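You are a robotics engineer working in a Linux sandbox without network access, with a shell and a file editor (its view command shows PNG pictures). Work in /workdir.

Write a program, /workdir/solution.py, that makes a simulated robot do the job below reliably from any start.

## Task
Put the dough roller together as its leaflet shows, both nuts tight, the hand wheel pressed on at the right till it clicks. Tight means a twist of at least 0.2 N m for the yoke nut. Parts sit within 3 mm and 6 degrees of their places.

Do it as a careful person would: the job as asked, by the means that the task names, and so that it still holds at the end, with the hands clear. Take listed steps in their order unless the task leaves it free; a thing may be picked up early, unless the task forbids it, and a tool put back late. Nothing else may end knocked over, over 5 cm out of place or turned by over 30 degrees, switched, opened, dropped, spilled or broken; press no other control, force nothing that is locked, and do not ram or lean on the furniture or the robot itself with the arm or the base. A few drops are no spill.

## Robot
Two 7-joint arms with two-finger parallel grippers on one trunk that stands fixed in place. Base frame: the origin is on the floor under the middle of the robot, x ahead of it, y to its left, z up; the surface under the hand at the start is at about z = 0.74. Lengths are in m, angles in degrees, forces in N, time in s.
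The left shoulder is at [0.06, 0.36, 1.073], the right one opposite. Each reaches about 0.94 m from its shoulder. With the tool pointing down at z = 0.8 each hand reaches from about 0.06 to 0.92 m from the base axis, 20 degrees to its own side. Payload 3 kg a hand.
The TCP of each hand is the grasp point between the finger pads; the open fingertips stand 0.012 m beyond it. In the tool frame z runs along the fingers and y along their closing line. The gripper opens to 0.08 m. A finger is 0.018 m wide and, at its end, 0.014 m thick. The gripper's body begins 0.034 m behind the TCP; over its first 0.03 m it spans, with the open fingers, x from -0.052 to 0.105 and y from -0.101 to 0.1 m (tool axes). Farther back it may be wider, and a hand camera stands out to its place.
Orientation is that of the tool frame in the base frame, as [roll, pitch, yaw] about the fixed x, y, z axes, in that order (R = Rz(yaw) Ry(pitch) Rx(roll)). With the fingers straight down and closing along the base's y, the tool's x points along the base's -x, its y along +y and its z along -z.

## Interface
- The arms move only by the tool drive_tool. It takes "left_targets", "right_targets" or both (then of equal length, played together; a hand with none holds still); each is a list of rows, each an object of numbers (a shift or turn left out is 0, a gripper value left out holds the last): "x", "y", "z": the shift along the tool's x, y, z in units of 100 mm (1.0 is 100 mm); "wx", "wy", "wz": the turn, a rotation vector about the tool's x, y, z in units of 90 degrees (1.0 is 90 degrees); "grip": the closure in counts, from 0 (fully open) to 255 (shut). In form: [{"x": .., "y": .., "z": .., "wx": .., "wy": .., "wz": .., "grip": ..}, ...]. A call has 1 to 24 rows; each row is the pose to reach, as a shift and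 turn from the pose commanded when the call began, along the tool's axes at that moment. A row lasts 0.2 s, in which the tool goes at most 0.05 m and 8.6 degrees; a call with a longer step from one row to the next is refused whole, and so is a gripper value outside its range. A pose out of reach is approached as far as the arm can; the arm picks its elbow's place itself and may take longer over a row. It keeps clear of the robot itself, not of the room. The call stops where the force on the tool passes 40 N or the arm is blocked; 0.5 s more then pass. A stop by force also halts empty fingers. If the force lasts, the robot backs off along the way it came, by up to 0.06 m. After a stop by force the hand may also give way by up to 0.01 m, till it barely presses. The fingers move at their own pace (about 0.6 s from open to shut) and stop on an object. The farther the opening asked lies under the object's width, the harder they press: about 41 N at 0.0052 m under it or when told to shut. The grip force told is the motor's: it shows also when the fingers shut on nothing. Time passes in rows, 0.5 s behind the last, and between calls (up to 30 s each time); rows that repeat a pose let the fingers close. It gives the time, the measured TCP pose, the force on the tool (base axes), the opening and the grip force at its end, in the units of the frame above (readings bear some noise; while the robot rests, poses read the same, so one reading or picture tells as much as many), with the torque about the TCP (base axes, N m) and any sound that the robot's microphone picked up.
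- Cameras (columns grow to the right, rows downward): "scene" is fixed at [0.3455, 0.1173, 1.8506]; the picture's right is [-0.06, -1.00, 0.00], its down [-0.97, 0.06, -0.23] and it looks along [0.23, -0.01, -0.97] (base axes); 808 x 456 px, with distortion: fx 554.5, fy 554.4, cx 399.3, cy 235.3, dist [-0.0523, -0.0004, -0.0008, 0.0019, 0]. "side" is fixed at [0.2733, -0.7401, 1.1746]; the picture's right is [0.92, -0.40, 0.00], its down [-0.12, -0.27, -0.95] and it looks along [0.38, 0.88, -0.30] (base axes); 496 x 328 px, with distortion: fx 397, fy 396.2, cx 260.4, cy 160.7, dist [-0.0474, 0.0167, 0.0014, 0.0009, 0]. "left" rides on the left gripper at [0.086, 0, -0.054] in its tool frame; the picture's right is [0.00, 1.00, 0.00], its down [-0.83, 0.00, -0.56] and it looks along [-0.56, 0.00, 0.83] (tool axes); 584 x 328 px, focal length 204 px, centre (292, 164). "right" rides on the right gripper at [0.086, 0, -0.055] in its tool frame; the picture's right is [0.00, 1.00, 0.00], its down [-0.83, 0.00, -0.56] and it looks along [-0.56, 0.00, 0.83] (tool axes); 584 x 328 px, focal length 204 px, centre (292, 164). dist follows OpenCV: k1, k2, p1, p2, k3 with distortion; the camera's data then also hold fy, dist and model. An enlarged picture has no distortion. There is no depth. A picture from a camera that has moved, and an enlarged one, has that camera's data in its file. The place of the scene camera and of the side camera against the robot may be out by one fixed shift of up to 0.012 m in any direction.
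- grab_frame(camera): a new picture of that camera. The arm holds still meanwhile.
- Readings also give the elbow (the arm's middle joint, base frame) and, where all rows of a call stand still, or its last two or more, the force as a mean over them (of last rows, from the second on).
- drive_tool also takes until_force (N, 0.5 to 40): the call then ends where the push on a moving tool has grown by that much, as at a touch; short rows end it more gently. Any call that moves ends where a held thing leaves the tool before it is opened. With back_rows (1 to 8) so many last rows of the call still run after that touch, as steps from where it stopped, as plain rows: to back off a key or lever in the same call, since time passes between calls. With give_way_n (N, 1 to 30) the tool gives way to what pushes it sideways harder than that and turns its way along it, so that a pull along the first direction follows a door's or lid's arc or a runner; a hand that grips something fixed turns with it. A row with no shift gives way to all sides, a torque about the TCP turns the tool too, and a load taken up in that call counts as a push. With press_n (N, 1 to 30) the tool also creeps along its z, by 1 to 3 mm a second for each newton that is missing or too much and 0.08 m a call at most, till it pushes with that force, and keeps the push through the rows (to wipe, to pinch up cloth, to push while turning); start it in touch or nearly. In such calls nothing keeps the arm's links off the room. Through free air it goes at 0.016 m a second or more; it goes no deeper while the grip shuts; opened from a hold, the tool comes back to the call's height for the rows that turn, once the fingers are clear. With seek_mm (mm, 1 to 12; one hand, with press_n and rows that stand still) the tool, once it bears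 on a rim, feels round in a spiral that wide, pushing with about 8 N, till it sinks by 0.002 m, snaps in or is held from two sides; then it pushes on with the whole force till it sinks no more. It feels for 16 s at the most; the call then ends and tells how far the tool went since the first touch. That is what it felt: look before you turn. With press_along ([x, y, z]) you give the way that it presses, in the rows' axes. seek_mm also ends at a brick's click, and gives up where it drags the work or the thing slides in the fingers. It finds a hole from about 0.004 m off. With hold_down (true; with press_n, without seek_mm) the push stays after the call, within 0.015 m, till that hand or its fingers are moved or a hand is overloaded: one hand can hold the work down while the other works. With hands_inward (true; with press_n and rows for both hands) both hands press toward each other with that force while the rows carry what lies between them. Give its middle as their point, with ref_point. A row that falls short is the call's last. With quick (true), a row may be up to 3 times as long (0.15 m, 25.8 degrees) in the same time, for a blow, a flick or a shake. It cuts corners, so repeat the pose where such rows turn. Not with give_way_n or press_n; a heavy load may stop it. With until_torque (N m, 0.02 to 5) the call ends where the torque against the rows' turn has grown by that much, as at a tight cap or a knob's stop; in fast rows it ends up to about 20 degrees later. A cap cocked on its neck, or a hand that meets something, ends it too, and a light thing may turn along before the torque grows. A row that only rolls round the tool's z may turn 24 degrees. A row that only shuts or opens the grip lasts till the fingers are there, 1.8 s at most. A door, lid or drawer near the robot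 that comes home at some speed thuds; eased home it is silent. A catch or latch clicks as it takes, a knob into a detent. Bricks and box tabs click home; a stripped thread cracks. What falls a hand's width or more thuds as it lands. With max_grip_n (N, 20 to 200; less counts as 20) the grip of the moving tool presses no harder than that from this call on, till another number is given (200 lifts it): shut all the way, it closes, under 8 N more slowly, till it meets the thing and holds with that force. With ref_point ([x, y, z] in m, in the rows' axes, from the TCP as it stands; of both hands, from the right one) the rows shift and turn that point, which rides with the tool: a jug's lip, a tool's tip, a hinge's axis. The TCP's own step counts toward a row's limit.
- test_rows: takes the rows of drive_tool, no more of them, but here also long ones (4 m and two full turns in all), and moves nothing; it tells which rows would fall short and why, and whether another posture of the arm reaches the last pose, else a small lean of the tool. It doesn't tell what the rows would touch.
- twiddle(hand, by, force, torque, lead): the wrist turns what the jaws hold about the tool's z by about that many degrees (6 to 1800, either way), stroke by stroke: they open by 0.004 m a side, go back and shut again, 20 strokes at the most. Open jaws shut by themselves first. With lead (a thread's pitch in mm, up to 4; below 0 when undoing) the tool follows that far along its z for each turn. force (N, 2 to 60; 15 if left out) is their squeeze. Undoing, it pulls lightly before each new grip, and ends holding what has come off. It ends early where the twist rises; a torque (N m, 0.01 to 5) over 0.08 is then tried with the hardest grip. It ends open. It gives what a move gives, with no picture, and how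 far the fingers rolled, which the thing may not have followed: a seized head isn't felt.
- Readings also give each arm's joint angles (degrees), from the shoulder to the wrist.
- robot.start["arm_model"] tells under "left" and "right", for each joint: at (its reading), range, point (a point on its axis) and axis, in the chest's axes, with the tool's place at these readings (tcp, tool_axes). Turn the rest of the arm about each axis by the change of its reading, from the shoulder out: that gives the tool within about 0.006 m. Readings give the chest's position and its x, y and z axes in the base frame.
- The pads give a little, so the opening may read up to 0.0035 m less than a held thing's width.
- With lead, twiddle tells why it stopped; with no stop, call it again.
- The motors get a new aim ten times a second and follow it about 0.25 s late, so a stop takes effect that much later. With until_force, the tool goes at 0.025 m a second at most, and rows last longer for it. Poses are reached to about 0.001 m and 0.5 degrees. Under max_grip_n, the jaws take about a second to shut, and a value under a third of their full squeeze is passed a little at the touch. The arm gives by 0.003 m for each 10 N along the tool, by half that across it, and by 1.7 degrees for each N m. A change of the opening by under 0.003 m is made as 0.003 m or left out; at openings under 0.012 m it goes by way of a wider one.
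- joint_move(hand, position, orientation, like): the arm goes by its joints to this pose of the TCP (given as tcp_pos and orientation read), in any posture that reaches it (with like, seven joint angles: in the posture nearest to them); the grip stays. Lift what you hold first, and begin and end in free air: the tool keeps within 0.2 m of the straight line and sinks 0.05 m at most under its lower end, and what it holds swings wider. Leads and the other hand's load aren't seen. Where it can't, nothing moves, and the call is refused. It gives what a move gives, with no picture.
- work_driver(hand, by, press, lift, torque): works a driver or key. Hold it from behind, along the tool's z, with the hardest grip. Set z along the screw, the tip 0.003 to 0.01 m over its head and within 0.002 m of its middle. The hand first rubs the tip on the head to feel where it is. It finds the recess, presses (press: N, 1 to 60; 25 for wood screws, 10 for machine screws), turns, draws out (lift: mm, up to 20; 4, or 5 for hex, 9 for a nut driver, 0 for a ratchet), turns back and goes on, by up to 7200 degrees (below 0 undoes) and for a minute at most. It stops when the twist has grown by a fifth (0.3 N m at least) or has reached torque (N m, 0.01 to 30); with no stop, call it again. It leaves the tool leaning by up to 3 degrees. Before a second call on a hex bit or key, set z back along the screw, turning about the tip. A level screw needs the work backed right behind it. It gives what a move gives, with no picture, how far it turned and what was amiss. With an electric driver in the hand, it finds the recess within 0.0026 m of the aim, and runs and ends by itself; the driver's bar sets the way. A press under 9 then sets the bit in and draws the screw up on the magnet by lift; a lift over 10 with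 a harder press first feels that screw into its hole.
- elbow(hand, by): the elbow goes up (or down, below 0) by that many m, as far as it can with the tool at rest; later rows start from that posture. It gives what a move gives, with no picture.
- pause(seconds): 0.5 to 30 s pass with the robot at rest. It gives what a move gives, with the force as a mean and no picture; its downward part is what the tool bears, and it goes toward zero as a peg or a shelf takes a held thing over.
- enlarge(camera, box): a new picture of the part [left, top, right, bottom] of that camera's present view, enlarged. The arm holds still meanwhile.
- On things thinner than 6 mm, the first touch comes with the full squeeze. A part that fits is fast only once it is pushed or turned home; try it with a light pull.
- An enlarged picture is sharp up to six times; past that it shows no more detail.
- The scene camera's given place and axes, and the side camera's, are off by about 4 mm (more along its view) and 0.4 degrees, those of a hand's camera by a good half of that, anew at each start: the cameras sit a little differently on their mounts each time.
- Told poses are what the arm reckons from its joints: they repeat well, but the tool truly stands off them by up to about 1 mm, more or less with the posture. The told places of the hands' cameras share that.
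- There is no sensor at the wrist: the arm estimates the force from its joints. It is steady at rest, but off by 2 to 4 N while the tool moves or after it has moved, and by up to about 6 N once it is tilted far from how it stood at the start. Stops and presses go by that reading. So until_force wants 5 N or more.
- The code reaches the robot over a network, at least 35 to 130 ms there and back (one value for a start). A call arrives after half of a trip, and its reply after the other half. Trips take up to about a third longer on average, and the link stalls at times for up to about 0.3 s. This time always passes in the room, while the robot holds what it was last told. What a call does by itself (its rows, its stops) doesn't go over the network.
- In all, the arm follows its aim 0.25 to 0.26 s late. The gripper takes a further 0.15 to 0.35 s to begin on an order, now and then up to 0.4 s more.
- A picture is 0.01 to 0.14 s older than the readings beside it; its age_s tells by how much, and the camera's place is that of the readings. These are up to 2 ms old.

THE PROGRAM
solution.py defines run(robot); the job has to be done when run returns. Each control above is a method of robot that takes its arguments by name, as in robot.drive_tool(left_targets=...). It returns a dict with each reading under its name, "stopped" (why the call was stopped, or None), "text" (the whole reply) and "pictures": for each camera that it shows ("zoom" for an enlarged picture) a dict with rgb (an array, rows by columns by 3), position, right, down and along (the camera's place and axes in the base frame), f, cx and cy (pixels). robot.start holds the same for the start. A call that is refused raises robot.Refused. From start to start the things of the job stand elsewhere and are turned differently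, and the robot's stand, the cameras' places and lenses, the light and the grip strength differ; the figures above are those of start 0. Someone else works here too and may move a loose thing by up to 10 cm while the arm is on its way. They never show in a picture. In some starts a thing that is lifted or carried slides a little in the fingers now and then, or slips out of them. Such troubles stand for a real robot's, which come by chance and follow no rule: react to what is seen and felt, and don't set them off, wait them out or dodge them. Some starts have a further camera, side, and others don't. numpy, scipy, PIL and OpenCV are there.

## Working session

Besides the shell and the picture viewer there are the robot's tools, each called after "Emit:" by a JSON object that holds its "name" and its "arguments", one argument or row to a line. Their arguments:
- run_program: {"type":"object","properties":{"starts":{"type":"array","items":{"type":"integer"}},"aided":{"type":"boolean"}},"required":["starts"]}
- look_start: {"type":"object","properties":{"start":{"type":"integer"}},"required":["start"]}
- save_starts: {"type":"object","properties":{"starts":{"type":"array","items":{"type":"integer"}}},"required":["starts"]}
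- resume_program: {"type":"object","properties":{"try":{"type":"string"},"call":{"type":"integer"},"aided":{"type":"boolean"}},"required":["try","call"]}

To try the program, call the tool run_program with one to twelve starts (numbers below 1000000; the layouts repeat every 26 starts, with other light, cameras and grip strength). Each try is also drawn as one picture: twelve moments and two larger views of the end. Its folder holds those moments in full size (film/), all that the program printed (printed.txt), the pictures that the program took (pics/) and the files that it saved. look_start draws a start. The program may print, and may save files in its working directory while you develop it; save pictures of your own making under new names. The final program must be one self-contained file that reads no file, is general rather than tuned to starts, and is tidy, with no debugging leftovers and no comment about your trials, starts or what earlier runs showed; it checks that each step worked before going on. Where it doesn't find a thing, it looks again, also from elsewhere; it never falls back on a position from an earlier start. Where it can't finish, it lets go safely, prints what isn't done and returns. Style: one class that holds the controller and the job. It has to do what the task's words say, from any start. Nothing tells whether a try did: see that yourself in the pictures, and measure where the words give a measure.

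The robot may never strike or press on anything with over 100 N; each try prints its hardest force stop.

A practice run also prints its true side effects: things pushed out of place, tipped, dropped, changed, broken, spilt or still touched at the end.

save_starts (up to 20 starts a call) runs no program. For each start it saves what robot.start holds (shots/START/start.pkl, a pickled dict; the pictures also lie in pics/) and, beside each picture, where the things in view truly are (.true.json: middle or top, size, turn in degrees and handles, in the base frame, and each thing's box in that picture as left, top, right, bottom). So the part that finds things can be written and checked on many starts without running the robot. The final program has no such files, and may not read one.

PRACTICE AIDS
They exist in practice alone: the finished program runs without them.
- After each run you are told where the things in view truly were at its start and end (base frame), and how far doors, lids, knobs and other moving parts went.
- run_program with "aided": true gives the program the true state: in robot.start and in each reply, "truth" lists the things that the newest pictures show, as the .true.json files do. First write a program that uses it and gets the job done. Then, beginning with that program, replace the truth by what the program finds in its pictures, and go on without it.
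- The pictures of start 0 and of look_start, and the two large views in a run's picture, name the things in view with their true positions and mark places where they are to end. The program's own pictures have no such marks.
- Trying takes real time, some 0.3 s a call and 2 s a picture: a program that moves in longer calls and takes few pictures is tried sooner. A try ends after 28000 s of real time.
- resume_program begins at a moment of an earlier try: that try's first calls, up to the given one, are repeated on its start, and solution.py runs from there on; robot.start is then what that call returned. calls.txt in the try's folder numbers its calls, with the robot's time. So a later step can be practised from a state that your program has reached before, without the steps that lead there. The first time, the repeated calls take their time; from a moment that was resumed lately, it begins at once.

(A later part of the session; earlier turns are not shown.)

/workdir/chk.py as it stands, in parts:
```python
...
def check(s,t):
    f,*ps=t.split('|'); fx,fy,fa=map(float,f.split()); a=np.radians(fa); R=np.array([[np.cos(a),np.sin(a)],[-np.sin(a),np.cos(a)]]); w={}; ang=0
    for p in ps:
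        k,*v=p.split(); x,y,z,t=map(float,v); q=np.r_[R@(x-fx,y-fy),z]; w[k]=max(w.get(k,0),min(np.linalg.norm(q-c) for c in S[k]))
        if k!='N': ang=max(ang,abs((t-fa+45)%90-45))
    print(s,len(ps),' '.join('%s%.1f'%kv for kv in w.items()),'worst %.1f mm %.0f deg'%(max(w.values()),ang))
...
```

Emit:
{"name": "run_program", "arguments": {
  "starts": [71,81,75,76,90,91,92,93,94,95]
}}

```text
start 71: the program ran to its end; ended at 1157 s after 744 calls; force stops 0; side effects: none; picture: runs/064_start71/film.png
truly, at the start (base frame, m): roller frame middle [0.474, 0.375, 0.818], turned 159.0 degrees; drive roller middle [0.564, 0.593, 0.772], turned 0.0 degrees; pressure roller middle [0.494, 0.602, 0.772], turned 0.0 degrees; bronze bearing middle [0.379, 0.662, 0.763], turned 147.0 degrees; blue spacer middle [0.287, 0.363, 0.77], turned 80.0 degrees; roller yoke middle [0.327, 0.207, 0.758], turned 15.0 degrees; dough chute middle [0.303, 0.653, 0.759], turned -93.0 degrees; bronze bearing middle [0.294, 0.417, 0.763], turned 33.0 degrees; blue spacer middle [0.304, 0.304, 0.77], turned 134.0 degrees; roller yoke middle [0.564, 0.053, 0.758], turned -66.0 degrees; dough chute middle [0.378, -0.014, 0.759], turned 173.0 degrees; yoke nut middle [0.313, 0.124, 0.759], turned 131.0 degrees; yoke nut middle [0.409, 0.089, 0.759], turned 177.0 degrees; hand wheel middle [0.542, -0.02, 0.792], turned 180.0 degrees; dough roller board middle [0.443, 0.327, 0.755], turned -90.0 degrees; dough roller leaflet middle [0.738, 0.208, 0.873], turned -86.0 degrees
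truly, at the end (base frame, m): roller frame middle [0.474, 0.375, 0.818], turned 158.0 degrees; drive roller middle [0.467, 0.377, 0.818], turned -111.0 degrees; pressure roller middle [0.473, 0.375, 0.855], turned 69.0 degrees; bronze bearing middle [0.404, 0.402, 0.808], turned -21.0 degrees; blue spacer middle [0.404, 0.402, 0.837], turned 158.0 degrees; roller yoke middle [0.543, 0.348, 0.869], turned -22.0 degrees; dough chute middle [0.457, 0.33, 0.837], turned 159.0 degrees; bronze bearing middle [0.544, 0.347, 0.808], turned -22.0 degrees; blue spacer middle [0.544, 0.347, 0.837], turned 158.0 degrees; roller yoke middle [0.404, 0.402, 0.869], turned -22.0 degrees; dough chute middle [0.492, 0.419, 0.837], turned -21.0 degrees; yoke nut middle [0.397, 0.384, 0.882], turned -144.0 degrees; yoke nut middle [0.537, 0.329, 0.882], turned 158.0 degrees; hand wheel middle [0.372, 0.414, 0.818], turned -111.0 degrees
The dough roller is put together.
calls 744 sim 1157 real 1929 cpu 112 take#85 locate#104 review#115 travel#391 insert#391 fell_in#391 review#411

start 81: the program ran to its end; ended at 1509 s after 1105 calls; force stops 0; side effects: none; picture: runs/064_start81/film.png
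truly, at the start (base frame, m): roller frame middle [0.657, -0.204, 0.818], turned 136.0 degrees; drive roller middle [0.885, -0.056, 0.772], turned -45.0 degrees; pressure roller middle [0.841, 0.0, 0.772], turned -45.0 degrees; bronze bearing middle [0.745, -0.128, 0.763], turned 3.0 degrees; blue spacer middle [0.571, -0.089, 0.77], turned 108.0 degrees; roller yoke middle [0.299, -0.323, 0.758], turned 116.0 degrees; dough chute middle [0.74, 0.104, 0.759], turned -141.0 degrees; bronze bearing middle [0.696, -0.004, 0.763], turned 135.0 degrees; blue spacer middle [0.601, 0.054, 0.77], turned 32.0 degrees; roller yoke middle [0.475, -0.368, 0.758], turned 81.0 degrees; dough chute middle [0.445, -0.138, 0.759], turned 37.0 degrees; yoke nut middle [0.491, -0.185, 0.759], turned 30.0 degrees; yoke nut middle [0.393, -0.321, 0.759], turned 113.0 degrees; hand wheel middle [0.438, -0.475, 0.792], turned 135.0 degrees; dough roller board middle [0.612, -0.159, 0.755], turned -135.0 degrees
truly, at the end (base frame, m): roller frame middle [0.654, -0.214, 0.818], turned 131.0 degrees; drive roller middle [0.649, -0.209, 0.818], turned 41.0 degrees; pressure roller middle [0.654, -0.214, 0.855], turned -140.0 degrees; bronze bearing middle [0.704, -0.271, 0.808], turned -49.0 degrees; blue spacer middle [0.605, -0.157, 0.837], turned -50.0 degrees; roller yoke middle [0.606, -0.157, 0.869], turned -49.0 degrees; dough chute middle [0.618, -0.246, 0.837], turned 131.0 degrees; bronze bearing middle [0.605, -0.157, 0.808], turned 131.0 degrees; blue spacer middle [0.704, -0.271, 0.837], turned -49.0 degrees; roller yoke middle [0.703, -0.27, 0.869], turned 130.0 degrees; dough chute middle [0.691, -0.182, 0.837], turned 131.0 degrees; yoke nut middle [0.591, -0.17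, 0.882], turned -114.0 degrees; yoke nut middle [0.689, -0.283, 0.882], turned -119.0 degrees; hand wheel middle [0.583, -0.131, 0.818], turned 41.0 degrees
The dough roller is put together.
calls 1105 sim 1509 real 2500 cpu 227 travel#88 set_down#88 fell_in#88 review#113 travel#134 insert#134 confirm#156 fell_in#156 review#181 travel#350 insert#350 confirm#377 fell_in#377 locate#387 review#402 take#500 review#519 plan#559 review#575 plan#615 review#631 sight#807 insert#807 confirm#830 fell_in#830

start 75: the program ran to its end; ended at 1183 s after 744 calls; force stops 0; side effects: none; picture: runs/064_start75/film.png
truly, at the start (base frame, m): roller frame middle [0.668, -0.004, 0.818], turned -135.0 degrees; drive roller middle [0.92, 0.121, 0.772], turned -45.0 degrees; pressure roller middle [0.877, 0.177, 0.772], turned -45.0 degrees; bronze bearing middle [0.86, 0.249, 0.763], turned -17.0 degrees; blue spacer middle [0.529, 0.127, 0.77], turned -104.0 degrees; roller yoke middle [0.585, 0.071, 0.758], turned 112.0 degrees; dough chute middle [0.702, 0.224, 0.759], turned -75.0 degrees; bronze bearing middle [0.816, 0.321, 0.763], turned 105.0 degrees; blue spacer middle [0.641, 0.165, 0.77], turned -126.0 degrees; roller yoke middle [0.353, -0.161, 0.758], turned -155.0 degrees; dough chute middle [0.54, -0.215, 0.759], turned -77.0 degrees; yoke nut middle [0.512, 0.008, 0.759], turned 10.0 degrees; yoke nut middle [0.438, -0.155, 0.759], turned 128.0 degrees; hand wheel middle [0.473, -0.299, 0.792], turned 135.0 degrees; green pea dish middle [0.671, -0.393, 1.389], turned -135.0 degrees; peanut roll dish middle [0.604, -0.459, 1.389], turned -135.0 degrees
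truly, at the end (base frame, m): roller frame middle [0.668, -0.003, 0.818], turned -134.0 degrees; drive roller middle [0.663, -0.008, 0.818], turned 136.0 degrees; pressure roller middle [0.668, -0.003, 0.855], turned 136.0 degrees; bronze bearing middle [0.616, -0.057, 0.808], turned -134.0 degrees; blue spacer middle [0.616, -0.056, 0.837], turned 46.0 degrees; roller yoke middle [0.616, -0.056, 0.869], turned 46.0 degrees; dough chute middle [0.634, 0.031, 0.837], turned 46.0 degrees; bronze bearing middle [0.721, 0.051, 0.808], turned 46.0 degrees; blue spacer middle [0.721, 0.051, 0.837], turned -134.0 degrees; roller yoke middle [0.72, 0.051, 0.869], turned 46.0 degrees; dough chute middle [0.702, -0.036, 0.837], turned 46.0 degrees; yoke nut middle [0.629, -0.07, 0.882], turned 60.0 degrees; yoke nut middle [0.734, 0.038, 0.882], turned 22.0 degrees; hand wheel middle [0.592, -0.082, 0.818], turned 136.0 degrees; peanut roll dish middle [0.604, -0.459, 1.389], turned -135.0 degrees; green pea dish middle [0.671, -0.393, 1.389], turned -135.0 degrees
The dough roller is put together.
calls 744 sim 1183 real 1919 cpu 114 travel#510 insert#510 fell_in#510 review#528

start 76: the program ran to its end; ended at 1237 s after 801 calls; force stops 0; side effects: none; picture: runs/064_start76/film.png
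truly, at the start (base frame, m): roller frame middle [0.633, -0.084, 0.818], turned 42.0 degrees; drive roller middle [0.875, 0.08, 0.772], turned -45.0 degrees; pressure roller middle [0.832, 0.136, 0.772], turned -45.0 degrees; bronze bearing middle [0.844, 0.293, 0.758], turned 129.0 degrees; blue spacer middle [0.779, 0.28, 0.77], turned -136.0 degrees; roller yoke middle [0.296, -0.177, 0.758], turned 120.0 degrees; dough chute middle [0.706, 0.115, 0.759], turned -146.0 degrees; bronze bearing middle [0.595, 0.115, 0.763], turned 47.0 degrees; blue spacer middle [0.555, -0.004, 0.77], turned -76.0 degrees; roller yoke middle [0.323, -0.241, 0.758], turned -179.0 degrees; dough chute middle [0.455, 0.018, 0.759], turned -124.0 degrees; yoke nut middle [0.427, -0.12, 0.759], turned -164.0 degrees; yoke nut middle [0.408, -0.215, 0.759], turned -78.0 degrees; hand wheel middle [0.425, -0.337, 0.792], turned 134.0 degrees; roast peanut dish middle [0.702, -0.362, 1.389], turned -135.0 degrees; sesame ball dish middle [0.778, -0.438, 1.389], turned -135.0 degrees
truly, at the end (base frame, m): roller frame middle [0.632, -0.08, 0.818], turned 44.0 degrees; drive roller middle [0.637, -0.074, 0.818], turned -45.0 degrees; pressure roller middle [0.631, -0.08, 0.855], turned 134.0 degrees; bronze bearing middle [0.685, -0.027, 0.808], turned -135.0 degrees; blue spacer middle [0.578, -0.132, 0.837], turned -136.0 degrees; roller yoke middle [0.578, -0.132, 0.869], turned 45.0 degrees; dough chute middle [0.598, -0.045, 0.837], turned -136.0 degrees; bronze bearing middle [0.578, -0.132, 0.808], turned 44.0 degrees; blue spacer middle [0.685, -0.027, 0.837], turned -135.0 degrees; roller yoke middle [0.686, -0.028, 0.869], turned -135.0 degrees; dough chute middle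 [0.666, -0.114, 0.837], turned -135.0 degrees; yoke nut middle [0.672, -0.013, 0.882], turned -131.0 degrees; yoke nut middle [0.565, -0.118, 0.882], turned 40.0 degrees; hand wheel middle [0.71, -0.002, 0.818], turned -45.0 degrees; roast peanut dish middle [0.702, -0.362, 1.389], turned -135.0 degrees
The dough roller is put together.
calls 801 sim 1237 real 2073 cpu 127 take#686 review#701 travel#717 insert#717 fell_in#717 review#732

start 90: the program ran to its end; ended at 992 s after 664 calls; force stops 0; side effects: none; picture: runs/064_start90/film.png
truly, at the start (base frame, m): roller frame middle [0.525, 0.42, 0.818], turned -90.0 degrees; drive roller middle [0.615, 0.686, 0.772], turned 0.0 degrees; pressure roller middle [0.545, 0.695, 0.772], turned 0.0 degrees; bronze bearing middle [0.675, 0.677, 0.759], turned 53.0 degrees; blue spacer middle [0.467, 0.76, 0.77], turned -70.0 degrees; roller yoke middle [0.339, 0.154, 0.758], turned 85.0 degrees; dough chute middle [0.378, 0.587, 0.759], turned -79.0 degrees; bronze bearing middle [0.404, 0.695, 0.763], turned 20.0 degrees; blue spacer middle [0.696, 0.728, 0.757], turned 92.0 degrees; roller yoke middle [0.512, 0.082, 0.758], turned 147.0 degrees; dough chute middle [0.371, 0.401, 0.759], turned -46.0 degrees; yoke nut middle [0.525, 0.243, 0.759], turned 104.0 degrees; yoke nut middle [0.518, 0.188, 0.759], turned 85.0 degrees; hand wheel middle [0.596, 0.074, 0.792], turned 180.0 degrees; dough roller board middle [0.495, 0.42, 0.755], turned -90.0 degrees; lid finial middle [0.79, 0.567, 1.386], turned -90.0 degrees
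truly, at the end (base frame, m): roller frame middle [0.52, 0.422, 0.818], turned -89.0 degrees; drive roller middle [0.521, 0.415, 0.819], turned 2.0 degrees; pressure roller middle [0.52, 0.422, 0.855], turned 2.0 degrees; bronze bearing middle [0.522, 0.347, 0.808], turned 92.0 degrees; blue spacer middle [0.519, 0.498, 0.837], turned -89.0 degrees; roller yoke middle [0.521, 0.348, 0.869], turned -89.0 degrees; dough chute middle [0.568, 0.424, 0.837], turned -88.0 degrees; bronze bearing middle [0.518, 0.498, 0.808], turned -89.0 degrees; blue spacer middle [0.522, 0.347, 0.837], turned -88.0 degrees; roller yoke middle [0.518, 0.497, 0.869], turned -89.0 degrees; dough chute middle [0.472, 0.421, 0.837], turned -89.0 degrees; yoke nut middle [0.537, 0.497, 0.882], turned 98.0 degrees; yoke nut middle [0.541, 0.348, 0.882], turned -176.0 degrees; hand wheel middle [0.524, 0.312, 0.819], turned 2.0 degrees
The dough roller is put together.
calls 664 sim 992 real 1919 cpu 92 locate#450 review#468

start 91: the program ran to its end; ended at 1051 s after 759 calls; force stops 0; side effects: none; picture: runs/064_start91/film.png
truly, at the start (base frame, m): roller frame middle [0.463, 0.396, 0.818], turned -60.0 degrees; drive roller middle [0.565, 0.636, 0.772], turned 0.0 degrees; pressure roller middle [0.495, 0.645, 0.772], turned 0.0 degrees; bronze bearing middle [0.371, 0.707, 0.763], turned 95.0 degrees; blue spacer middle [0.312, 0.359, 0.77], turned -49.0 degrees; roller yoke middle [0.59, 0.173, 0.758], turned 7.0 degrees; dough chute middle [0.3, 0.609, 0.759], turned 59.0 degrees; bronze bearing middle [0.287, 0.435, 0.763], turned 65.0 degrees; blue spacer middle [0.434, 0.738, 0.77], turned -133.0 degrees; roller yoke middle [0.376, 0.021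, 0.758], turned -121.0 degrees; dough chute middle [0.332, 0.2, 0.759], turned -142.0 degrees; yoke nut middle [0.449, 0.155, 0.759], turned 176.0 degrees; yoke nut middle [0.392, 0.091, 0.759], turned 61.0 degrees; hand wheel middle [0.546, 0.024, 0.792], turned 180.0 degrees; dough roller board middle [0.445, 0.37, 0.755], turned -90.0 degrees
truly, at the end (base frame, m): roller frame middle [0.463, 0.396, 0.818], turned -60.0 degrees; drive roller middle [0.467, 0.39, 0.818], turned 30.0 degrees; pressure roller middle [0.463, 0.396, 0.855], turned 30.0 degrees; bronze bearing middle [0.425, 0.461, 0.808], turned 120.0 degrees; blue spacer middle [0.425, 0.462, 0.837], turned -60.0 degrees; roller yoke middle [0.426, 0.461, 0.869], turned -60.0 degrees; dough chute middle [0.421, 0.372, 0.837], turned 120.0 degrees; bronze bearing middle [0.501, 0.331, 0.808], turned -60.0 degrees; blue spacer middle [0.501, 0.331, 0.837], turned 120.0 degrees; roller yoke middle [0.501, 0.331, 0.869], turned -60.0 degrees; dough chute middle [0.505, 0.42, 0.837], turned -60.0 degrees; yoke nut middle [0.442, 0.47, 0.882], turned 105.0 degrees; yoke nut middle [0.517, 0.341, 0.882], turned 62.0 degrees; hand wheel middle [0.518, 0.301, 0.818], turned 30.0 degrees; dough roller board middle [0.445, 0.37, 0.755], turned -90.0 degrees
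The dough roller is put together.
calls 759 sim 1051 real 1901 cpu 117 travel#89 insert#89 fell_in#89 review#114 take#126 review#151 travel#358 insert#358 review#375 sight#379 insert#379 confirm#401 fell_in#401 review#420

start 92: the program ran to its end; ended at 966 s after 649 calls; force stops 0; side effects: none; picture: runs/064_start92/film.png
truly, at the start (base frame, m): roller frame middle [0.389, 0.381, 0.818], turned 154.0 degrees; drive roller middle [0.565, 0.636, 0.772], turned 0.0 degrees; pressure roller middle [0.495, 0.645, 0.772], turned 0.0 degrees; bronze bearing middle [0.37, 0.734, 0.763], turned -67.0 degrees; blue spacer middle [0.442, 0.796, 0.752], turned -13.0 degrees; roller yoke middle [0.427, 0.048, 0.758], turned -104.0 degrees; dough chute middle [0.307, 0.603, 0.759], turned -104.0 degrees; bronze bearing middle [0.572, 0.487, 0.763], turned -41.0 degrees; blue spacer middle [0.55, 0.304, 0.77], turned 136.0 degrees; roller yoke middle [0.508, 0.112, 0.758], turned 148.0 degrees; dough chute middle [0.502, 0.205, 0.759], turned 162.0 degrees; yoke nut middle [0.4, 0.225, 0.759], turned -69.0 degrees; yoke nut middle [0.407, 0.141, 0.759], turned 113.0 degrees; hand wheel middle [0.546, 0.024, 0.792], turned 180.0 degrees; roast peanut dish middle [0.752, 0.191, 1.389], turned -90.0 degrees; dough roller board middle [0.445, 0.37, 0.755], turned -90.0 degrees
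truly, at the end (base frame, m): roller frame middle [0.381, 0.381, 0.818], turned 151.0 degrees; drive roller middle [0.374, 0.384, 0.818], turned -119.0 degrees; pressure roller middle [0.38, 0.381, 0.855], turned -119.0 degrees; bronze bearing middle [0.447, 0.344, 0.808], turned -29.0 degrees; blue spacer middle [0.315, 0.418, 0.837], turned -29.0 degrees; roller yoke middle [0.315, 0.418, 0.869], turned -30.0 degrees; dough chute middle [0.358, 0.338, 0.837], turned 151.0 degrees; bronze bearing middle [0.315, 0.418, 0.808], turned -29.0 degrees; blue spacer middle [0.447, 0.344, 0.837], turned 151.0 degrees; roller yoke middle [0.446, 0.344, 0.869], turned 151.0 degrees; dough chute middle [0.405, 0.422, 0.837], turned 151.0 degrees; yoke nut middle [0.306, 0.4, 0.882], turned -18.0 degrees; yoke nut middle [0.437, 0.328, 0.882], turned 70.0 degrees; hand wheel middle [0.285, 0.434, 0.818], turned -119.0 degrees; dough roller board middle [0.445, 0.37, 0.755], turned -90.0 degrees
The dough roller is put together.
calls 649 sim 966 real 1770 cpu 103 insert#582 review#596

start 93: the program ran to its end; ended at 994 s after 603 calls; force stops 0; side effects: none; picture: runs/064_start93/film.png
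truly, at the start (base frame, m): roller frame middle [0.6, -0.004, 0.818], turned -38.0 degrees; drive roller middle [0.885, 0.085, 0.772], turned -45.0 degrees; pressure roller middle [0.842, 0.141, 0.772], turned -45.0 degrees; bronze bearing middle [0.749, 0.119, 0.763], turned -139.0 degrees; blue spacer middle [0.594, 0.191, 0.77], turned -163.0 degrees; roller yoke middle [0.431, -0.014, 0.758], turned -117.0 degrees; dough chute middle [0.745, 0.262, 0.759], turned 28.0 degrees; bronze bearing middle [0.658, 0.119, 0.763], turned -163.0 degrees; blue spacer middle [0.525, 0.122, 0.77], turned 140.0 degrees; roller yoke middle [0.387, -0.086, 0.758], turned -103.0 degrees; dough chute middle [0.327, -0.13, 0.759], turned 138.0 degrees; yoke nut middle [0.523, -0.11, 0.759], turned 66.0 degrees; yoke nut middle [0.428, -0.187, 0.759], turned -135.0 degrees; hand wheel middle [0.438, -0.334, 0.792], turned 135.0 degrees; roast peanut dish middle [0.702, -0.362, 1.389], turned -135.0 degrees; dough roller leaflet middle [0.844, -0.206, 0.873], turned -131.0 degrees
truly, at the end (base frame, m): roller frame middle [0.602, -0.003, 0.818], turned -39.0 degrees; drive roller middle [0.607, -0.009, 0.818], turned 51.0 degrees; pressure roller middle [0.602, -0.003, 0.855], turned 51.0 degrees; bronze bearing middle [0.543, 0.044, 0.808], turned 141.0 degrees; blue spacer middle [0.543, 0.044, 0.837], turned 141.0 degrees; roller yoke middle [0.66, -0.051, 0.869], turned -39.0 degrees; dough chute middle [0.571, -0.041, 0.837], turned -39.0 degrees; bronze bearing middle [0.66, -0.051, 0.808], turned -39.0 degrees; blue spacer middle [0.66, -0.051, 0.837], turned 141.0 degrees; roller yoke middle [0.543, 0.044, 0.869], turned -39.0 degrees; dough chute middle [0.632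, 0.034, 0.837], turned -39.0 degrees; yoke nut middle [0.555, 0.059, 0.882], turned 15.0 degrees; yoke nut middle [0.672, -0.036, 0.882], turned 174.0 degrees; hand wheel middle [0.687, -0.073, 0.818], turned 51.0 degrees; roast peanut dish middle [0.702, -0.362, 1.389], turned -135.0 degrees
The dough roller is put together.
calls 603 sim 994 real 1780 cpu 87

start 94: the program ran to its end; ended at 1147 s after 797 calls; force stops 0; side effects: none; picture: runs/064_start94/film.png
truly, at the start (base frame, m): roller frame middle [0.575, 0.07, 0.818], turned -90.0 degrees; drive roller middle [0.665, 0.336, 0.772], turned 0.0 degrees; pressure roller middle [0.595, 0.345, 0.772], turned 0.0 degrees; bronze bearing middle [0.582, 0.209, 0.763], turned 145.0 degrees; blue spacer middle [0.405, 0.047, 0.77], turned -59.0 degrees; roller yoke middle [0.443, -0.011, 0.758], turned 72.0 degrees; dough chute middle [0.401, 0.238, 0.759], turned -79.0 degrees; bronze bearing middle [0.379, 0.403, 0.763], turned -6.0 degrees; blue spacer middle [0.478, 0.373, 0.77], turned -113.0 degrees; roller yoke middle [0.725, -0.213, 0.755], turned 49.0 degrees; dough chute middle [0.408, -0.234, 0.759], turned -83.0 degrees; yoke nut middle [0.542, -0.08, 0.759], turned -9.0 degrees; yoke nut middle [0.532, -0.151, 0.759], turned -6.0 degrees; hand wheel middle [0.646, -0.276, 0.792], turned 180.0 degrees; dough roller board middle [0.545, 0.07, 0.755], turned -90.0 degrees; roast peanut dish middle [0.852, -0.109, 1.389], turned -90.0 degrees
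truly, at the end (base frame, m): roller frame middle [0.575, 0.07, 0.818], turned -90.0 degrees; drive roller middle [0.576, 0.063, 0.818], turned 1.0 degrees; pressure roller middle [0.575, 0.071, 0.855], turned 0.0 degrees; bronze bearing middle [0.576, -0.005, 0.808], turned -89.0 degrees; blue spacer middle [0.575, 0.146, 0.837], turned 90.0 degrees; roller yoke middle [0.575, 0.145, 0.869], turned 90.0 degrees; dough chute middle [0.623, 0.071, 0.837], turned -90.0 degrees; bronze bearing middle [0.575, 0.146, 0.808], turned 90.0 degrees; blue spacer middle [0.576, -0.005, 0.837], turned -89.0 degrees; roller yoke middle [0.576, -0.005, 0.869], turned 91.0 degrees; dough chute middle [0.528, 0.07, 0.837], turned 90.0 degrees; yoke nut middle [0.595, -0.005, 0.882], turned -68.0 degrees; yoke nut middle [0.594, 0.145, 0.882], turned -135.0 degrees; hand wheel middle [0.577, -0.039, 0.818], turned -179.0 degrees
The dough roller is put together.
calls 797 sim 1147 real 1971 cpu 114 take#98 locate#114 review#125 sight#329 insert#329 confirm#354 fell_in#354 review#373 travel#684 insert#684 fell_in#684 review#698 press#768

start 95: the program ran to its end; ended at 1344 s after 979 calls; force stops 0; side effects: none; picture: runs/064_start95/film.png
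truly, at the start (base frame, m): roller frame middle [0.475, 0.37, 0.818], turned -90.0 degrees; drive roller middle [0.565, 0.636, 0.772], turned 0.0 degrees; pressure roller middle [0.495, 0.645, 0.772], turned 0.0 degrees; bronze bearing middle [0.646, 0.713, 0.752], turned -179.0 degrees; blue spacer middle [0.345, 0.299, 0.77], turned 87.0 degrees; roller yoke middle [0.454, 0.232, 0.758], turned 33.0 degrees; dough chute middle [0.328, 0.741, 0.759], turned -33.0 degrees; bronze bearing middle [0.623, 0.632, 0.76], turned 129.0 degrees; blue spacer middle [0.364, 0.233, 0.77], turned -6.0 degrees; roller yoke middle [0.529, 0.19, 0.758], turned -79.0 degrees; dough chute middle [0.352, 0.43, 0.759], turned -84.0 degrees; yoke nut middle [0.474, 0.135, 0.759], turned -106.0 degrees; yoke nut middle [0.371, 0.094, 0.759], turned -80.0 degrees; hand wheel middle [0.546, 0.024, 0.792], turned 180.0 degrees; roast peanut dish middle [0.752, 0.191, 1.389], turned -90.0 degrees; dough roller board middle [0.445, 0.37, 0.755], turned -90.0 degrees
truly, at the end (base frame, m): roller frame middle [0.476, 0.371, 0.818], turned -91.0 degrees; drive roller middle [0.476, 0.363, 0.818], turned 180.0 degrees; pressure roller middle [0.476, 0.37, 0.855], turned -1.0 degrees; bronze bearing middle [0.477, 0.446, 0.808], turned -91.0 degrees; blue spacer middle [0.477, 0.446, 0.837], turned 89.0 degrees; roller yoke middle [0.475, 0.296, 0.869], turned -91.0 degrees; dough chute middle [0.428, 0.371, 0.837], turned -91.0 degrees; bronze bearing middle [0.475, 0.296, 0.808], turned 89.0 degrees; blue spacer middle [0.475, 0.296, 0.837], turned 90.0 degrees; roller yoke middle [0.477, 0.445, 0.869], turned 89.0 degrees; dough chute middle [0.523, 0.37, 0.837], turned 89.0 degrees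; yoke nut middle [0.494, 0.295, 0.882], turned -67.0 degrees; yoke nut middle [0.496, 0.445, 0.882], turned 17.0 degrees; hand wheel middle [0.475, 0.261, 0.818], turned 0.0 degrees; dough roller board middle [0.445, 0.37, 0.755], turned -90.0 degrees
The dough roller is put together.
calls 979 sim 1344 real 2276 cpu 273 plan#333 review#363 take#458 review#480 take#868 review#885
```

```bash
cd /workdir && cat > chk64.py <<'EOF'
from chk import check
D={
71:"474 375 158|D 467 377 818 -111|P 473 375 855 69|B 404 402 808 -21|S 404 402 837 158|Y 543 348 869 -22|C 457 330 837 159|B 544 347 808 -22|S 544 347 837 158|Y 404 402 869 -22|C 492 419 837 -21|N 397 384 882 0|N 537 329 882 0|W 372 414 818 -111",
81:"654 -214 131|D 649 -209 818 41|P 654 -214 855 -140|B 704 -271 808 -49|S 605 -157 837 -50|Y 606 -157 869 -49|C 618 -246 837 131|B 605 -157 808 131|S 704 -271 837 -49|Y 703 -270 869 130|C 691 -182 837 131|N 591 -170 882 0|N 689 -283 882 0|W 583 -131 818 41",
75:"668 -3 -134|D 663 -8 818 136|P 668 -3 855 136|B 616 -57 808 -134|S 616 -56 837 46|Y 616 -56 869 46|C 634 31 837 46|B 721 51 808 46|S 721 51 837 -134|Y 720 51 869 46|C 702 -36 837 46|N 629 -70 882 0|N 734 38 882 0|W 592 -82 818 136",
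76:"632 -80 44|D 637 -74 818 -45|P 631 -80 855 134|B 685 -27 808 -135|S 578 -132 837 -136|Y 578 -132 869 45|C 598 -45 837 -136|B 578 -132 808 44|S 685 -27 837 -135|Y 686 -28 869 -135|C 666 -114 837 -135|N 672 -13 882 0|N 565 -118 882 0|W 710 -2 818 -45",
90:"520 422 -89|D 521 415 819 2|P 520 422 855 2|B 522 347 808 92|S 519 498 837 -89|Y 521 348 869 -89|C 568 424 837 -88|B 518 498 808 -89|S 522 347 837 -88|Y 518 497 869 -89|C 472 421 837 -89|N 537 497 882 0|N 541 348 882 0|W 524 312 819 2",
91:"463 396 -60|D 467 390 818 30|P 463 396 855 30|B 425 461 808 120|S 425 462 837 -60|Y 426 461 869 -60|C 421 372 837 120|B 501 331 808 -60|S 501 331 837 120|Y 501 331 869 -60|C 505 420 837 -60|N 442 470 882 0|N 517 341 882 0|W 518 301 818 30",
92:"381 381 151|D 374 384 818 -119|P 380 381 855 -119|B 447 344 808 -29|S 315 418 837 -29|Y 315 418 869 -30|C 358 338 837 151|B 315 418 808 -29|S 447 344 837 151|Y 446 344 869 151|C 405 422 837 151|N 306 400 882 0|N 437 328 882 0|W 285 434 818 -119",
93:"602 -3 -39|D 607 -9 818 51|P 602 -3 855 51|B 543 44 808 141|S 543 44 837 141|Y 660 -51 869 -39|C 571 -41 837 -39|B 660 -51 808 -39|S 660 -51 837 141|Y 543 44 869 -39|C 632 34 837 -39|N 555 59 882 0|N 672 -36 882 0|W 687 -73 818 51",
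94:"575 70 -90|D 576 63 818 1|P 575 71 855 0|B 576 -5 808 -89|S 575 146 837 90|Y 575 145 869 90|C 623 71 837 -90|B 575 146 808 90|S 576 -5 837 -89|Y 576 -5 869 91|C 528 70 837 90|N 595 -5 882 0|N 594 145 882 0|W 577 -39 818 -179",
95:"476 371 -91|D 476 363 818 180|P 476 370 855 -1|B 477 446 808 -91|S 477 446 837 89|Y 475 296 869 -91|C 428 371 837 -91|B 475 296 808 89|S 475 296 837 90|Y 477 445 869 89|C 523 370 837 89|N 494 295 882 0|N 496 445 882 0|W 475 261 818 0"}
for s,t in D.items(): check(s,t)
EOF
python3 chk64.py; for s in 71 81 75 76 90 91 92 93 94 95; do echo "== $s: snaps $(grep -c 'heard: snap' runs/064_start$s/log.txt) other: $(grep 'heard' runs/064_start$s/log.txt | grep -v 'heard: snap' | cut -c1-60 | tr '\n' ';') torque stops $(grep -c 'torque grew' runs/064_start$s/log.txt)"; done
```

```text
71 13 D2.0 P1.0 B1.2 S1.2 Y1.3 C1.1 N1.4 W3.1 worst 3.1 mm 1 deg
81 13 D2.1 P0.3 B0.9 S0.9 Y1.3 C1.0 N0.8 W2.4 worst 2.4 mm 1 deg
75 13 D2.1 P0.3 B1.0 S1.0 Y1.0 C0.9 N0.9 W1.9 worst 2.1 mm 0 deg
76 13 D1.7 P1.0 B1.3 S1.3 Y0.4 C0.9 N1.3 W2.3 worst 2.3 mm 1 deg
90 13 D2.2 P0.3 B1.3 S1.1 Y1.1 C1.2 N1.0 W2.5 worst 2.5 mm 1 deg
91 13 D2.0 P0.3 B0.6 S1.2 Y0.6 C0.5 N0.7 W1.8 worst 2.0 mm 0 deg
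92 13 D1.8 P1.0 B0.8 S0.8 Y1.0 C1.3 N0.7 W1.9 worst 1.9 mm 1 deg
93 13 D2.1 P0.3 B0.9 S0.9 Y0.9 C1.1 N0.9 W1.7 worst 2.1 mm 0 deg
94 13 D2.3 P1.0 B1.0 S1.0 Y1.1 C1.0 N0.9 W3.2 worst 3.2 mm 1 deg
95 13 D1.2 P1.0 B0.4 S0.3 Y1.1 C1.0 N0.9 W1.8 worst 1.8 mm 1 deg
== 71: snaps 1 other:  torque stops 11
== 81: snaps 1 other:  torque stops 11
== 75: snaps 1 other:  torque stops 10
== 76: snaps 1 other:  torque stops 17
== 90: snaps 1 other:  torque stops 15
== 91: snaps 1 other:  torque stops 9
== 92: snaps 1 other:  torque stops 10
== 93: snaps 1 other:  torque stops 13
== 94: snaps 1 other:  torque stops 11
== 95: snaps 1 other:  torque stops 10
```

```bash
cd /workdir && grep -n "< plan\|FAILED\|left the tool" runs/064_start81/log.txt | cut -c1-200; echo; grep -n "< plan\|FAILED\|left the tool" runs/064_start95/log.txt | cut -c1-200
```

```text
36:< plan <move bearing left cost 4.0 lift 28.9 w 24/40 grasp (-0.0 -1.2 10.9 | -180.0 7.5 -90.0) to S(75.0 0.0 55.7 | 0.0 0.0 0.0)> cpu 0.4
75:< plan <move bearing right cost 5.2 lift 0.0 w 40/56 grasp (0.0 0.0 7.0 | -180.0 0.0 -129.3) to (706.9 0.1 762.1 | 0.0 0.0 90.0)> cpu 4.4
88:    ! 88 drive_tool right stopped in row 4 (right hand): the held thing left the tool; the commanded pose is now the measured one 
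89: < travel FAILED cpu 0.1 right (707.0 0.0 813.8 | 180.0 0.0 -39.3)
90:< set_down FAILED cpu 0.1
92:< fell_in FAILED cpu 0.0
123:< plan <move bearing right cost 8.0 lift 26.9 w 24/40 grasp (-0.0 -2.3 10.7 | 180.0 -15.0 90.0) to S(-75.0 0.0 55.7 | 0.0 0.0 0.0)> cpu 0.2
130:< plan <move bearing right cost 8.2 lift 28.3 w 24/40 grasp (-0.0 -3.4 10.3 | 180.0 -22.5 90.0) to S(-75.0 0.0 55.7 | 0.0 0.0 0.0)> cpu 0.2
143:    ! 134 drive_tool right stopped in row 8 (right hand): the held thing left the tool; the commanded pose is now the measured one 
144: < travel FAILED cpu 0.1 right (711.9 -254.6 913.5 | 179.9 -22.6 -134.4)
145:< insert FAILED cpu 0.1
164: < confirm FAILED cpu 3.4
165:< fell_in FAILED cpu 3.4
196:< plan <move bearing right cost 32.1 lift 0.0 w 23/39 grasp (-16.7 -1.5 -0.0 | 89.8 -1.6 98.0) to (720.8 -70.6 763.0 | -120.0 90.0 0.0)> cpu 3.9
219:< plan <move bearing right cost 8.0 lift 0.0 w 34/50 grasp (-5.5 0.0 7.1 | 180.0 37.5 180.0) to (472.8 -275.0 763.6 | 0.0 7.5 120.0)> cpu 1.3
242:< plan <move bearing right cost 3.9 lift 26.9 w 24/40 grasp (-0.0 -2.3 10.7 | 180.0 -15.0 90.0) to S(-75.0 0.0 55.7 | 0.0 0.0 0.0)> cpu 0.2
281:< plan <move drive roller right cost 2.0 lift 0.0 w 10/26 grasp (99.0 -3.3 7.3 | -156.0 0.0 0.0) to (837.7 -102.4 771.1 | 0.0 0.0 -135.0)> cpu 8.2
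300:< plan <move drive roller right cost 2.7 lift 1.0 w 36/52 grasp (1.0 -1.4 6.8 | -167.9 7.8 1.7) to S(0.0 0.0 66.7 | -12.0 0.0 0.0)> cpu 1.0
339:< plan <move spacer right cost 0.3 lift 0.0 w 24/40 grasp (0.0 0.0 18.3 | -180.0 0.0 -90.0) to S(-75.0 0.0 85.0 | 0.0 0.0 180.0)> cpu 0.3
378:< plan <move spacer left cost 1.0 lift 0.0 w 34/50 grasp (1.2 0.0 8.9 | 180.0 7.5 -0.0) to (643.4 64.0 769.4 | 0.0 0.0 0.0)> cpu 1.8
402:< plan <move spacer left cost 0.3 lift 0.0 w 24/40 grasp (0.0 0.0 18.3 | 180.0 0.0 90.0) to S(75.0 0.0 85.0 | 0.0 0.0 180.0)> cpu 0.2
415:    ! 350 drive_tool left stopped in row 8 (left hand): the held thing left the tool; the commanded pose is now the measured one 
416: < travel FAILED cpu 0.1 left (603.0 -152.3 928.5 | 180.0 0.1 45.7)
417:< insert FAILED cpu 0.1
436: < confirm FAILED cpu 3.4
437:< fell_in FAILED cpu 3.4
450: < locate FAILED cpu 1.0
466:< plan <move spacer left cost 0.3 lift 0.0 w 24/40 grasp (0.0 0.0 18.3 | -180.0 0.0 -90.0) to S(75.0 0.0 85.0 | 0.0 0.0 0.0)> cpu 0.2
505:< plan <move pressure roller right cost 4.9 lift 0.0 w 36/52 grasp (13.9 -1.4 6.6 | -167.5 15.6 3.4) to S(0.0 0.0 103.3 | -12.0 0.0 180.0)> cpu 0.9
544:< plan <move yoke right cost 1.0 lift 0.0 w 60/76 grasp (2.6 0.0 9.7 | 180.0 -15.0 180.0) to S(-75.0 0.0 116.6 | 0.0 0.0 0.0)> cpu 0.3
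583:< plan <move yoke right cost 2.2 lift 0.0 w 60/76 grasp (-4.6 0.0 11.1 | 180.0 -22.5 -0.0) to S(75.0 0.0 116.6 | 0.0 0.0 180.0)> cpu 0.2
593:   ! 500 drive_tool right stopped in row 6 (right hand): the held thing left the tool; the commanded pose is now the measured one 
596:< take FAILED cpu 0.0
655:< plan None cpu 42.1
715:< plan None cpu 42.7
739:< plan <move yoke right cost 2.2 lift 0.0 w 60/76 grasp (-4.6 0.0 11.1 | 180.0 -22.5 -0.0) to S(75.0 0.0 116.6 | 0.0 0.0 180.0)> cpu 0.2
778:< plan <move nut left cost 0.0 lift 0.0 w 28/44 grasp (0.0 0.0 8.0 | 180.0 0.0 160.0) to S(75.0 19.2 129.6 | 0.0 0.0 100.0)> cpu 0.8
902:< plan <move nut right cost 2.2 lift 0.0 w 28/44 grasp (1.7 0.0 7.8 | 180.0 -12.0 180.0) to S(-75.0 19.2 129.6 | 0.0 0.0 40.0)> cpu 0.4
912:   ! 800 drive_tool right stopped in row 6 (right hand): the held thing left the tool; the commanded pose is now the measured one 
917: < sight FAILED cpu 0.0
918:< insert FAILED cpu 0.1
937: < confirm FAILED cpu 2.0
938:< fell_in FAILED cpu 2.0
953:< plan <move nut right cost 2.2 lift 0.0 w 28/44 grasp (1.7 0.0 7.8 | 180.0 -12.0 180.0) to S(-75.0 19.2 129.6 | 0.0 0.0 20.0)> cpu 0.3
1092:< plan <move chute right cost 0.8 lift 0.0 w 14/30 grasp (52.0 -17.5 10.9 | 180.0 -8.0 90.0) to S(0.0 -48.0 84.7 | 0.0 0.0 0.0)> cpu 0.6
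1131:< plan <move chute left cost 2.3 lift 0.0 w 14/30 grasp (-52.0 -16.0 9.3 | 180.0 0.0 90.0) to S(0.0 48.0 84.7 | 0.0 0.0 180.0)> cpu 0.4
1170:< plan <move hand wheel right cost 0.7 lift 0.0 w 11/27 grasp (23.4 36.2 4.6 | -164.4 -15.4 175.8) to S(101.8 0.0 66.7 | 15.0 0.0 0.0)> cpu 1.3
1213:< press FAILED cpu 0.0

174:< plan <move bearing left cost 32.1 lift 0.0 w 23/39 grasp (-16.4 3.0 0.0 | -90.2 0.9 -106.0) to (399.1 149.5 763.4 | 60.0 90.0 0.0)> cpu 3.9
198:< plan <move bearing right cost 8.9 lift 0.0 w 34/50 grasp (-7.8 0.0 4.5 | 180.0 -60.0 -0.0) to (368.9 29.6 764.0 | 0.0 7.5 -150.0)> cpu 1.5
222:< plan <move bearing left cost 4.6 lift 33.8 w 24/40 grasp (0.0 1.2 10.9 | -180.0 -7.5 -90.0) to S(-75.0 0.0 55.7 | 0.0 0.0 0.0)> cpu 0.3
261:< plan None cpu 0.0
298:< plan <move bearing left cost 7.2 lift 0.0 w 41/57 grasp (7.3 8.6 18.3 | 178.5 36.7 46.8) to (430.0 709.5 762.5 | 0.0 0.0 90.0)> cpu 3.9
305:< plan <move bearing left cost 8.0 lift 0.0 w 41/57 grasp (8.8 8.8 18.1 | -179.4 39.6 46.0) to (430.0 709.5 762.5 | 0.0 0.0 90.0)> cpu 3.9
328:< plan <move bearing left cost 4.6 lift 33.9 w 24/40 grasp (-0.0 -1.2 10.9 | 180.0 -7.5 90.0) to S(75.0 0.0 55.7 | 0.0 0.0 180.0)> cpu 0.2
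367:< plan <move drive roller left cost 2.3 lift 2.3 w 36/46 grasp (-1.0 -1.4 6.8 | -167.9 -7.8 -1.7) to S(0.0 0.0 66.7 | -18.0 0.0 0.0)> cpu 3.5
406:< plan <move spacer left cost 1.0 lift 0.3 w 24/40 grasp (0.0 2.3 18.0 | -180.0 -15.0 -90.0) to S(75.0 0.0 85.0 | 0.0 0.0 0.0)> cpu 0.4
416:   ! 458 drive_tool left stopped in row 6 (left hand): the held thing left the tool; the commanded pose is now the measured one 
419:< take FAILED cpu 0.0
446:< plan <move spacer left cost 1.6 lift 2.1 w 24/40 grasp (0.0 4.5 17.1 | -180.0 -30.0 -90.0) to S(75.0 0.0 85.0 | 0.0 0.0 0.0)> cpu 0.4
485:< plan <move spacer left cost 3.5 lift 0.0 w 24/40 grasp (-0.0 -1.2 18.2 | 180.0 -7.5 90.0) to S(-75.0 0.0 85.0 | 0.0 0.0 180.0)> cpu 0.2
524:< plan <move pressure roller left cost 0.0 lift 0.0 w 36/52 grasp (0.0 0.2 2.0 | -174.0 0.0 -180.0) to S(0.0 0.0 103.3 | 6.0 0.0 0.0)> cpu 2.2
563:< plan <move yoke left cost 0.4 lift 0.0 w 60/76 grasp (-2.6 0.0 9.7 | 180.0 -15.0 -0.0) to S(-75.0 0.0 116.6 | 0.0 0.0 0.0)> cpu 0.4
602:< plan <move yoke left cost 2.2 lift 0.0 w 20/36 grasp (-0.0 -2.8 9.6 | -180.0 -16.0 90.0) to (429.9 669.5 757.5 | 0.0 0.0 60.0)> cpu 1.5
626:< plan <move yoke left cost 0.2 lift 0.0 w 60/76 grasp (1.3 0.0 9.9 | 180.0 -7.5 180.0) to S(75.0 0.0 116.6 | 0.0 0.0 0.0)> cpu 0.2
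665:< plan <move nut left cost 1.2 lift 0.0 w 28/44 grasp (0.0 0.0 8.0 | 180.0 0.0 -0.0) to S(75.0 19.2 129.6 | 0.0 0.0 140.0)> cpu 0.7
796:< plan <move nut left cost 1.7 lift 0.0 w 28/44 grasp (1.6 -0.6 7.8 | -180.0 -12.0 160.0) to S(-75.0 19.2 129.6 | 0.0 0.0 -160.0)> cpu 0.3
926:< plan <move chute left cost 0.5 lift 0.0 w 14/30 grasp (-52.0 14.5 10.9 | 180.0 -8.0 90.0) to S(0.0 -48.0 84.7 | 0.0 0.0 180.0)> cpu 0.6
936:   ! 868 drive_tool left stopped in row 7 (left hand): the held thing left the tool; the commanded pose is now the measured one 
939:< take FAILED cpu 0.0
952:< plan <move chute left cost 0.5 lift 0.0 w 14/30 grasp (52.0 14.5 10.9 | 180.0 -8.0 90.0) to S(0.0 -48.0 84.7 | 0.0 0.0 180.0)> cpu 0.6
991:< plan <move chute left cost 8.5 lift 0.0 w 14/30 grasp (52.0 14.5 10.9 | -180.0 8.0 -90.0) to S(0.0 48.0 84.7 | 0.0 0.0 0.0)> cpu 0.3
1030:< plan <move hand wheel left cost 0.2 lift 0.0 w 11/27 grasp (22.7 36.3 4.8 | -164.9 -7.7 177.9) to S(101.8 0.0 66.7 | 15.0 0.0 0.0)> cpu 0.7
```

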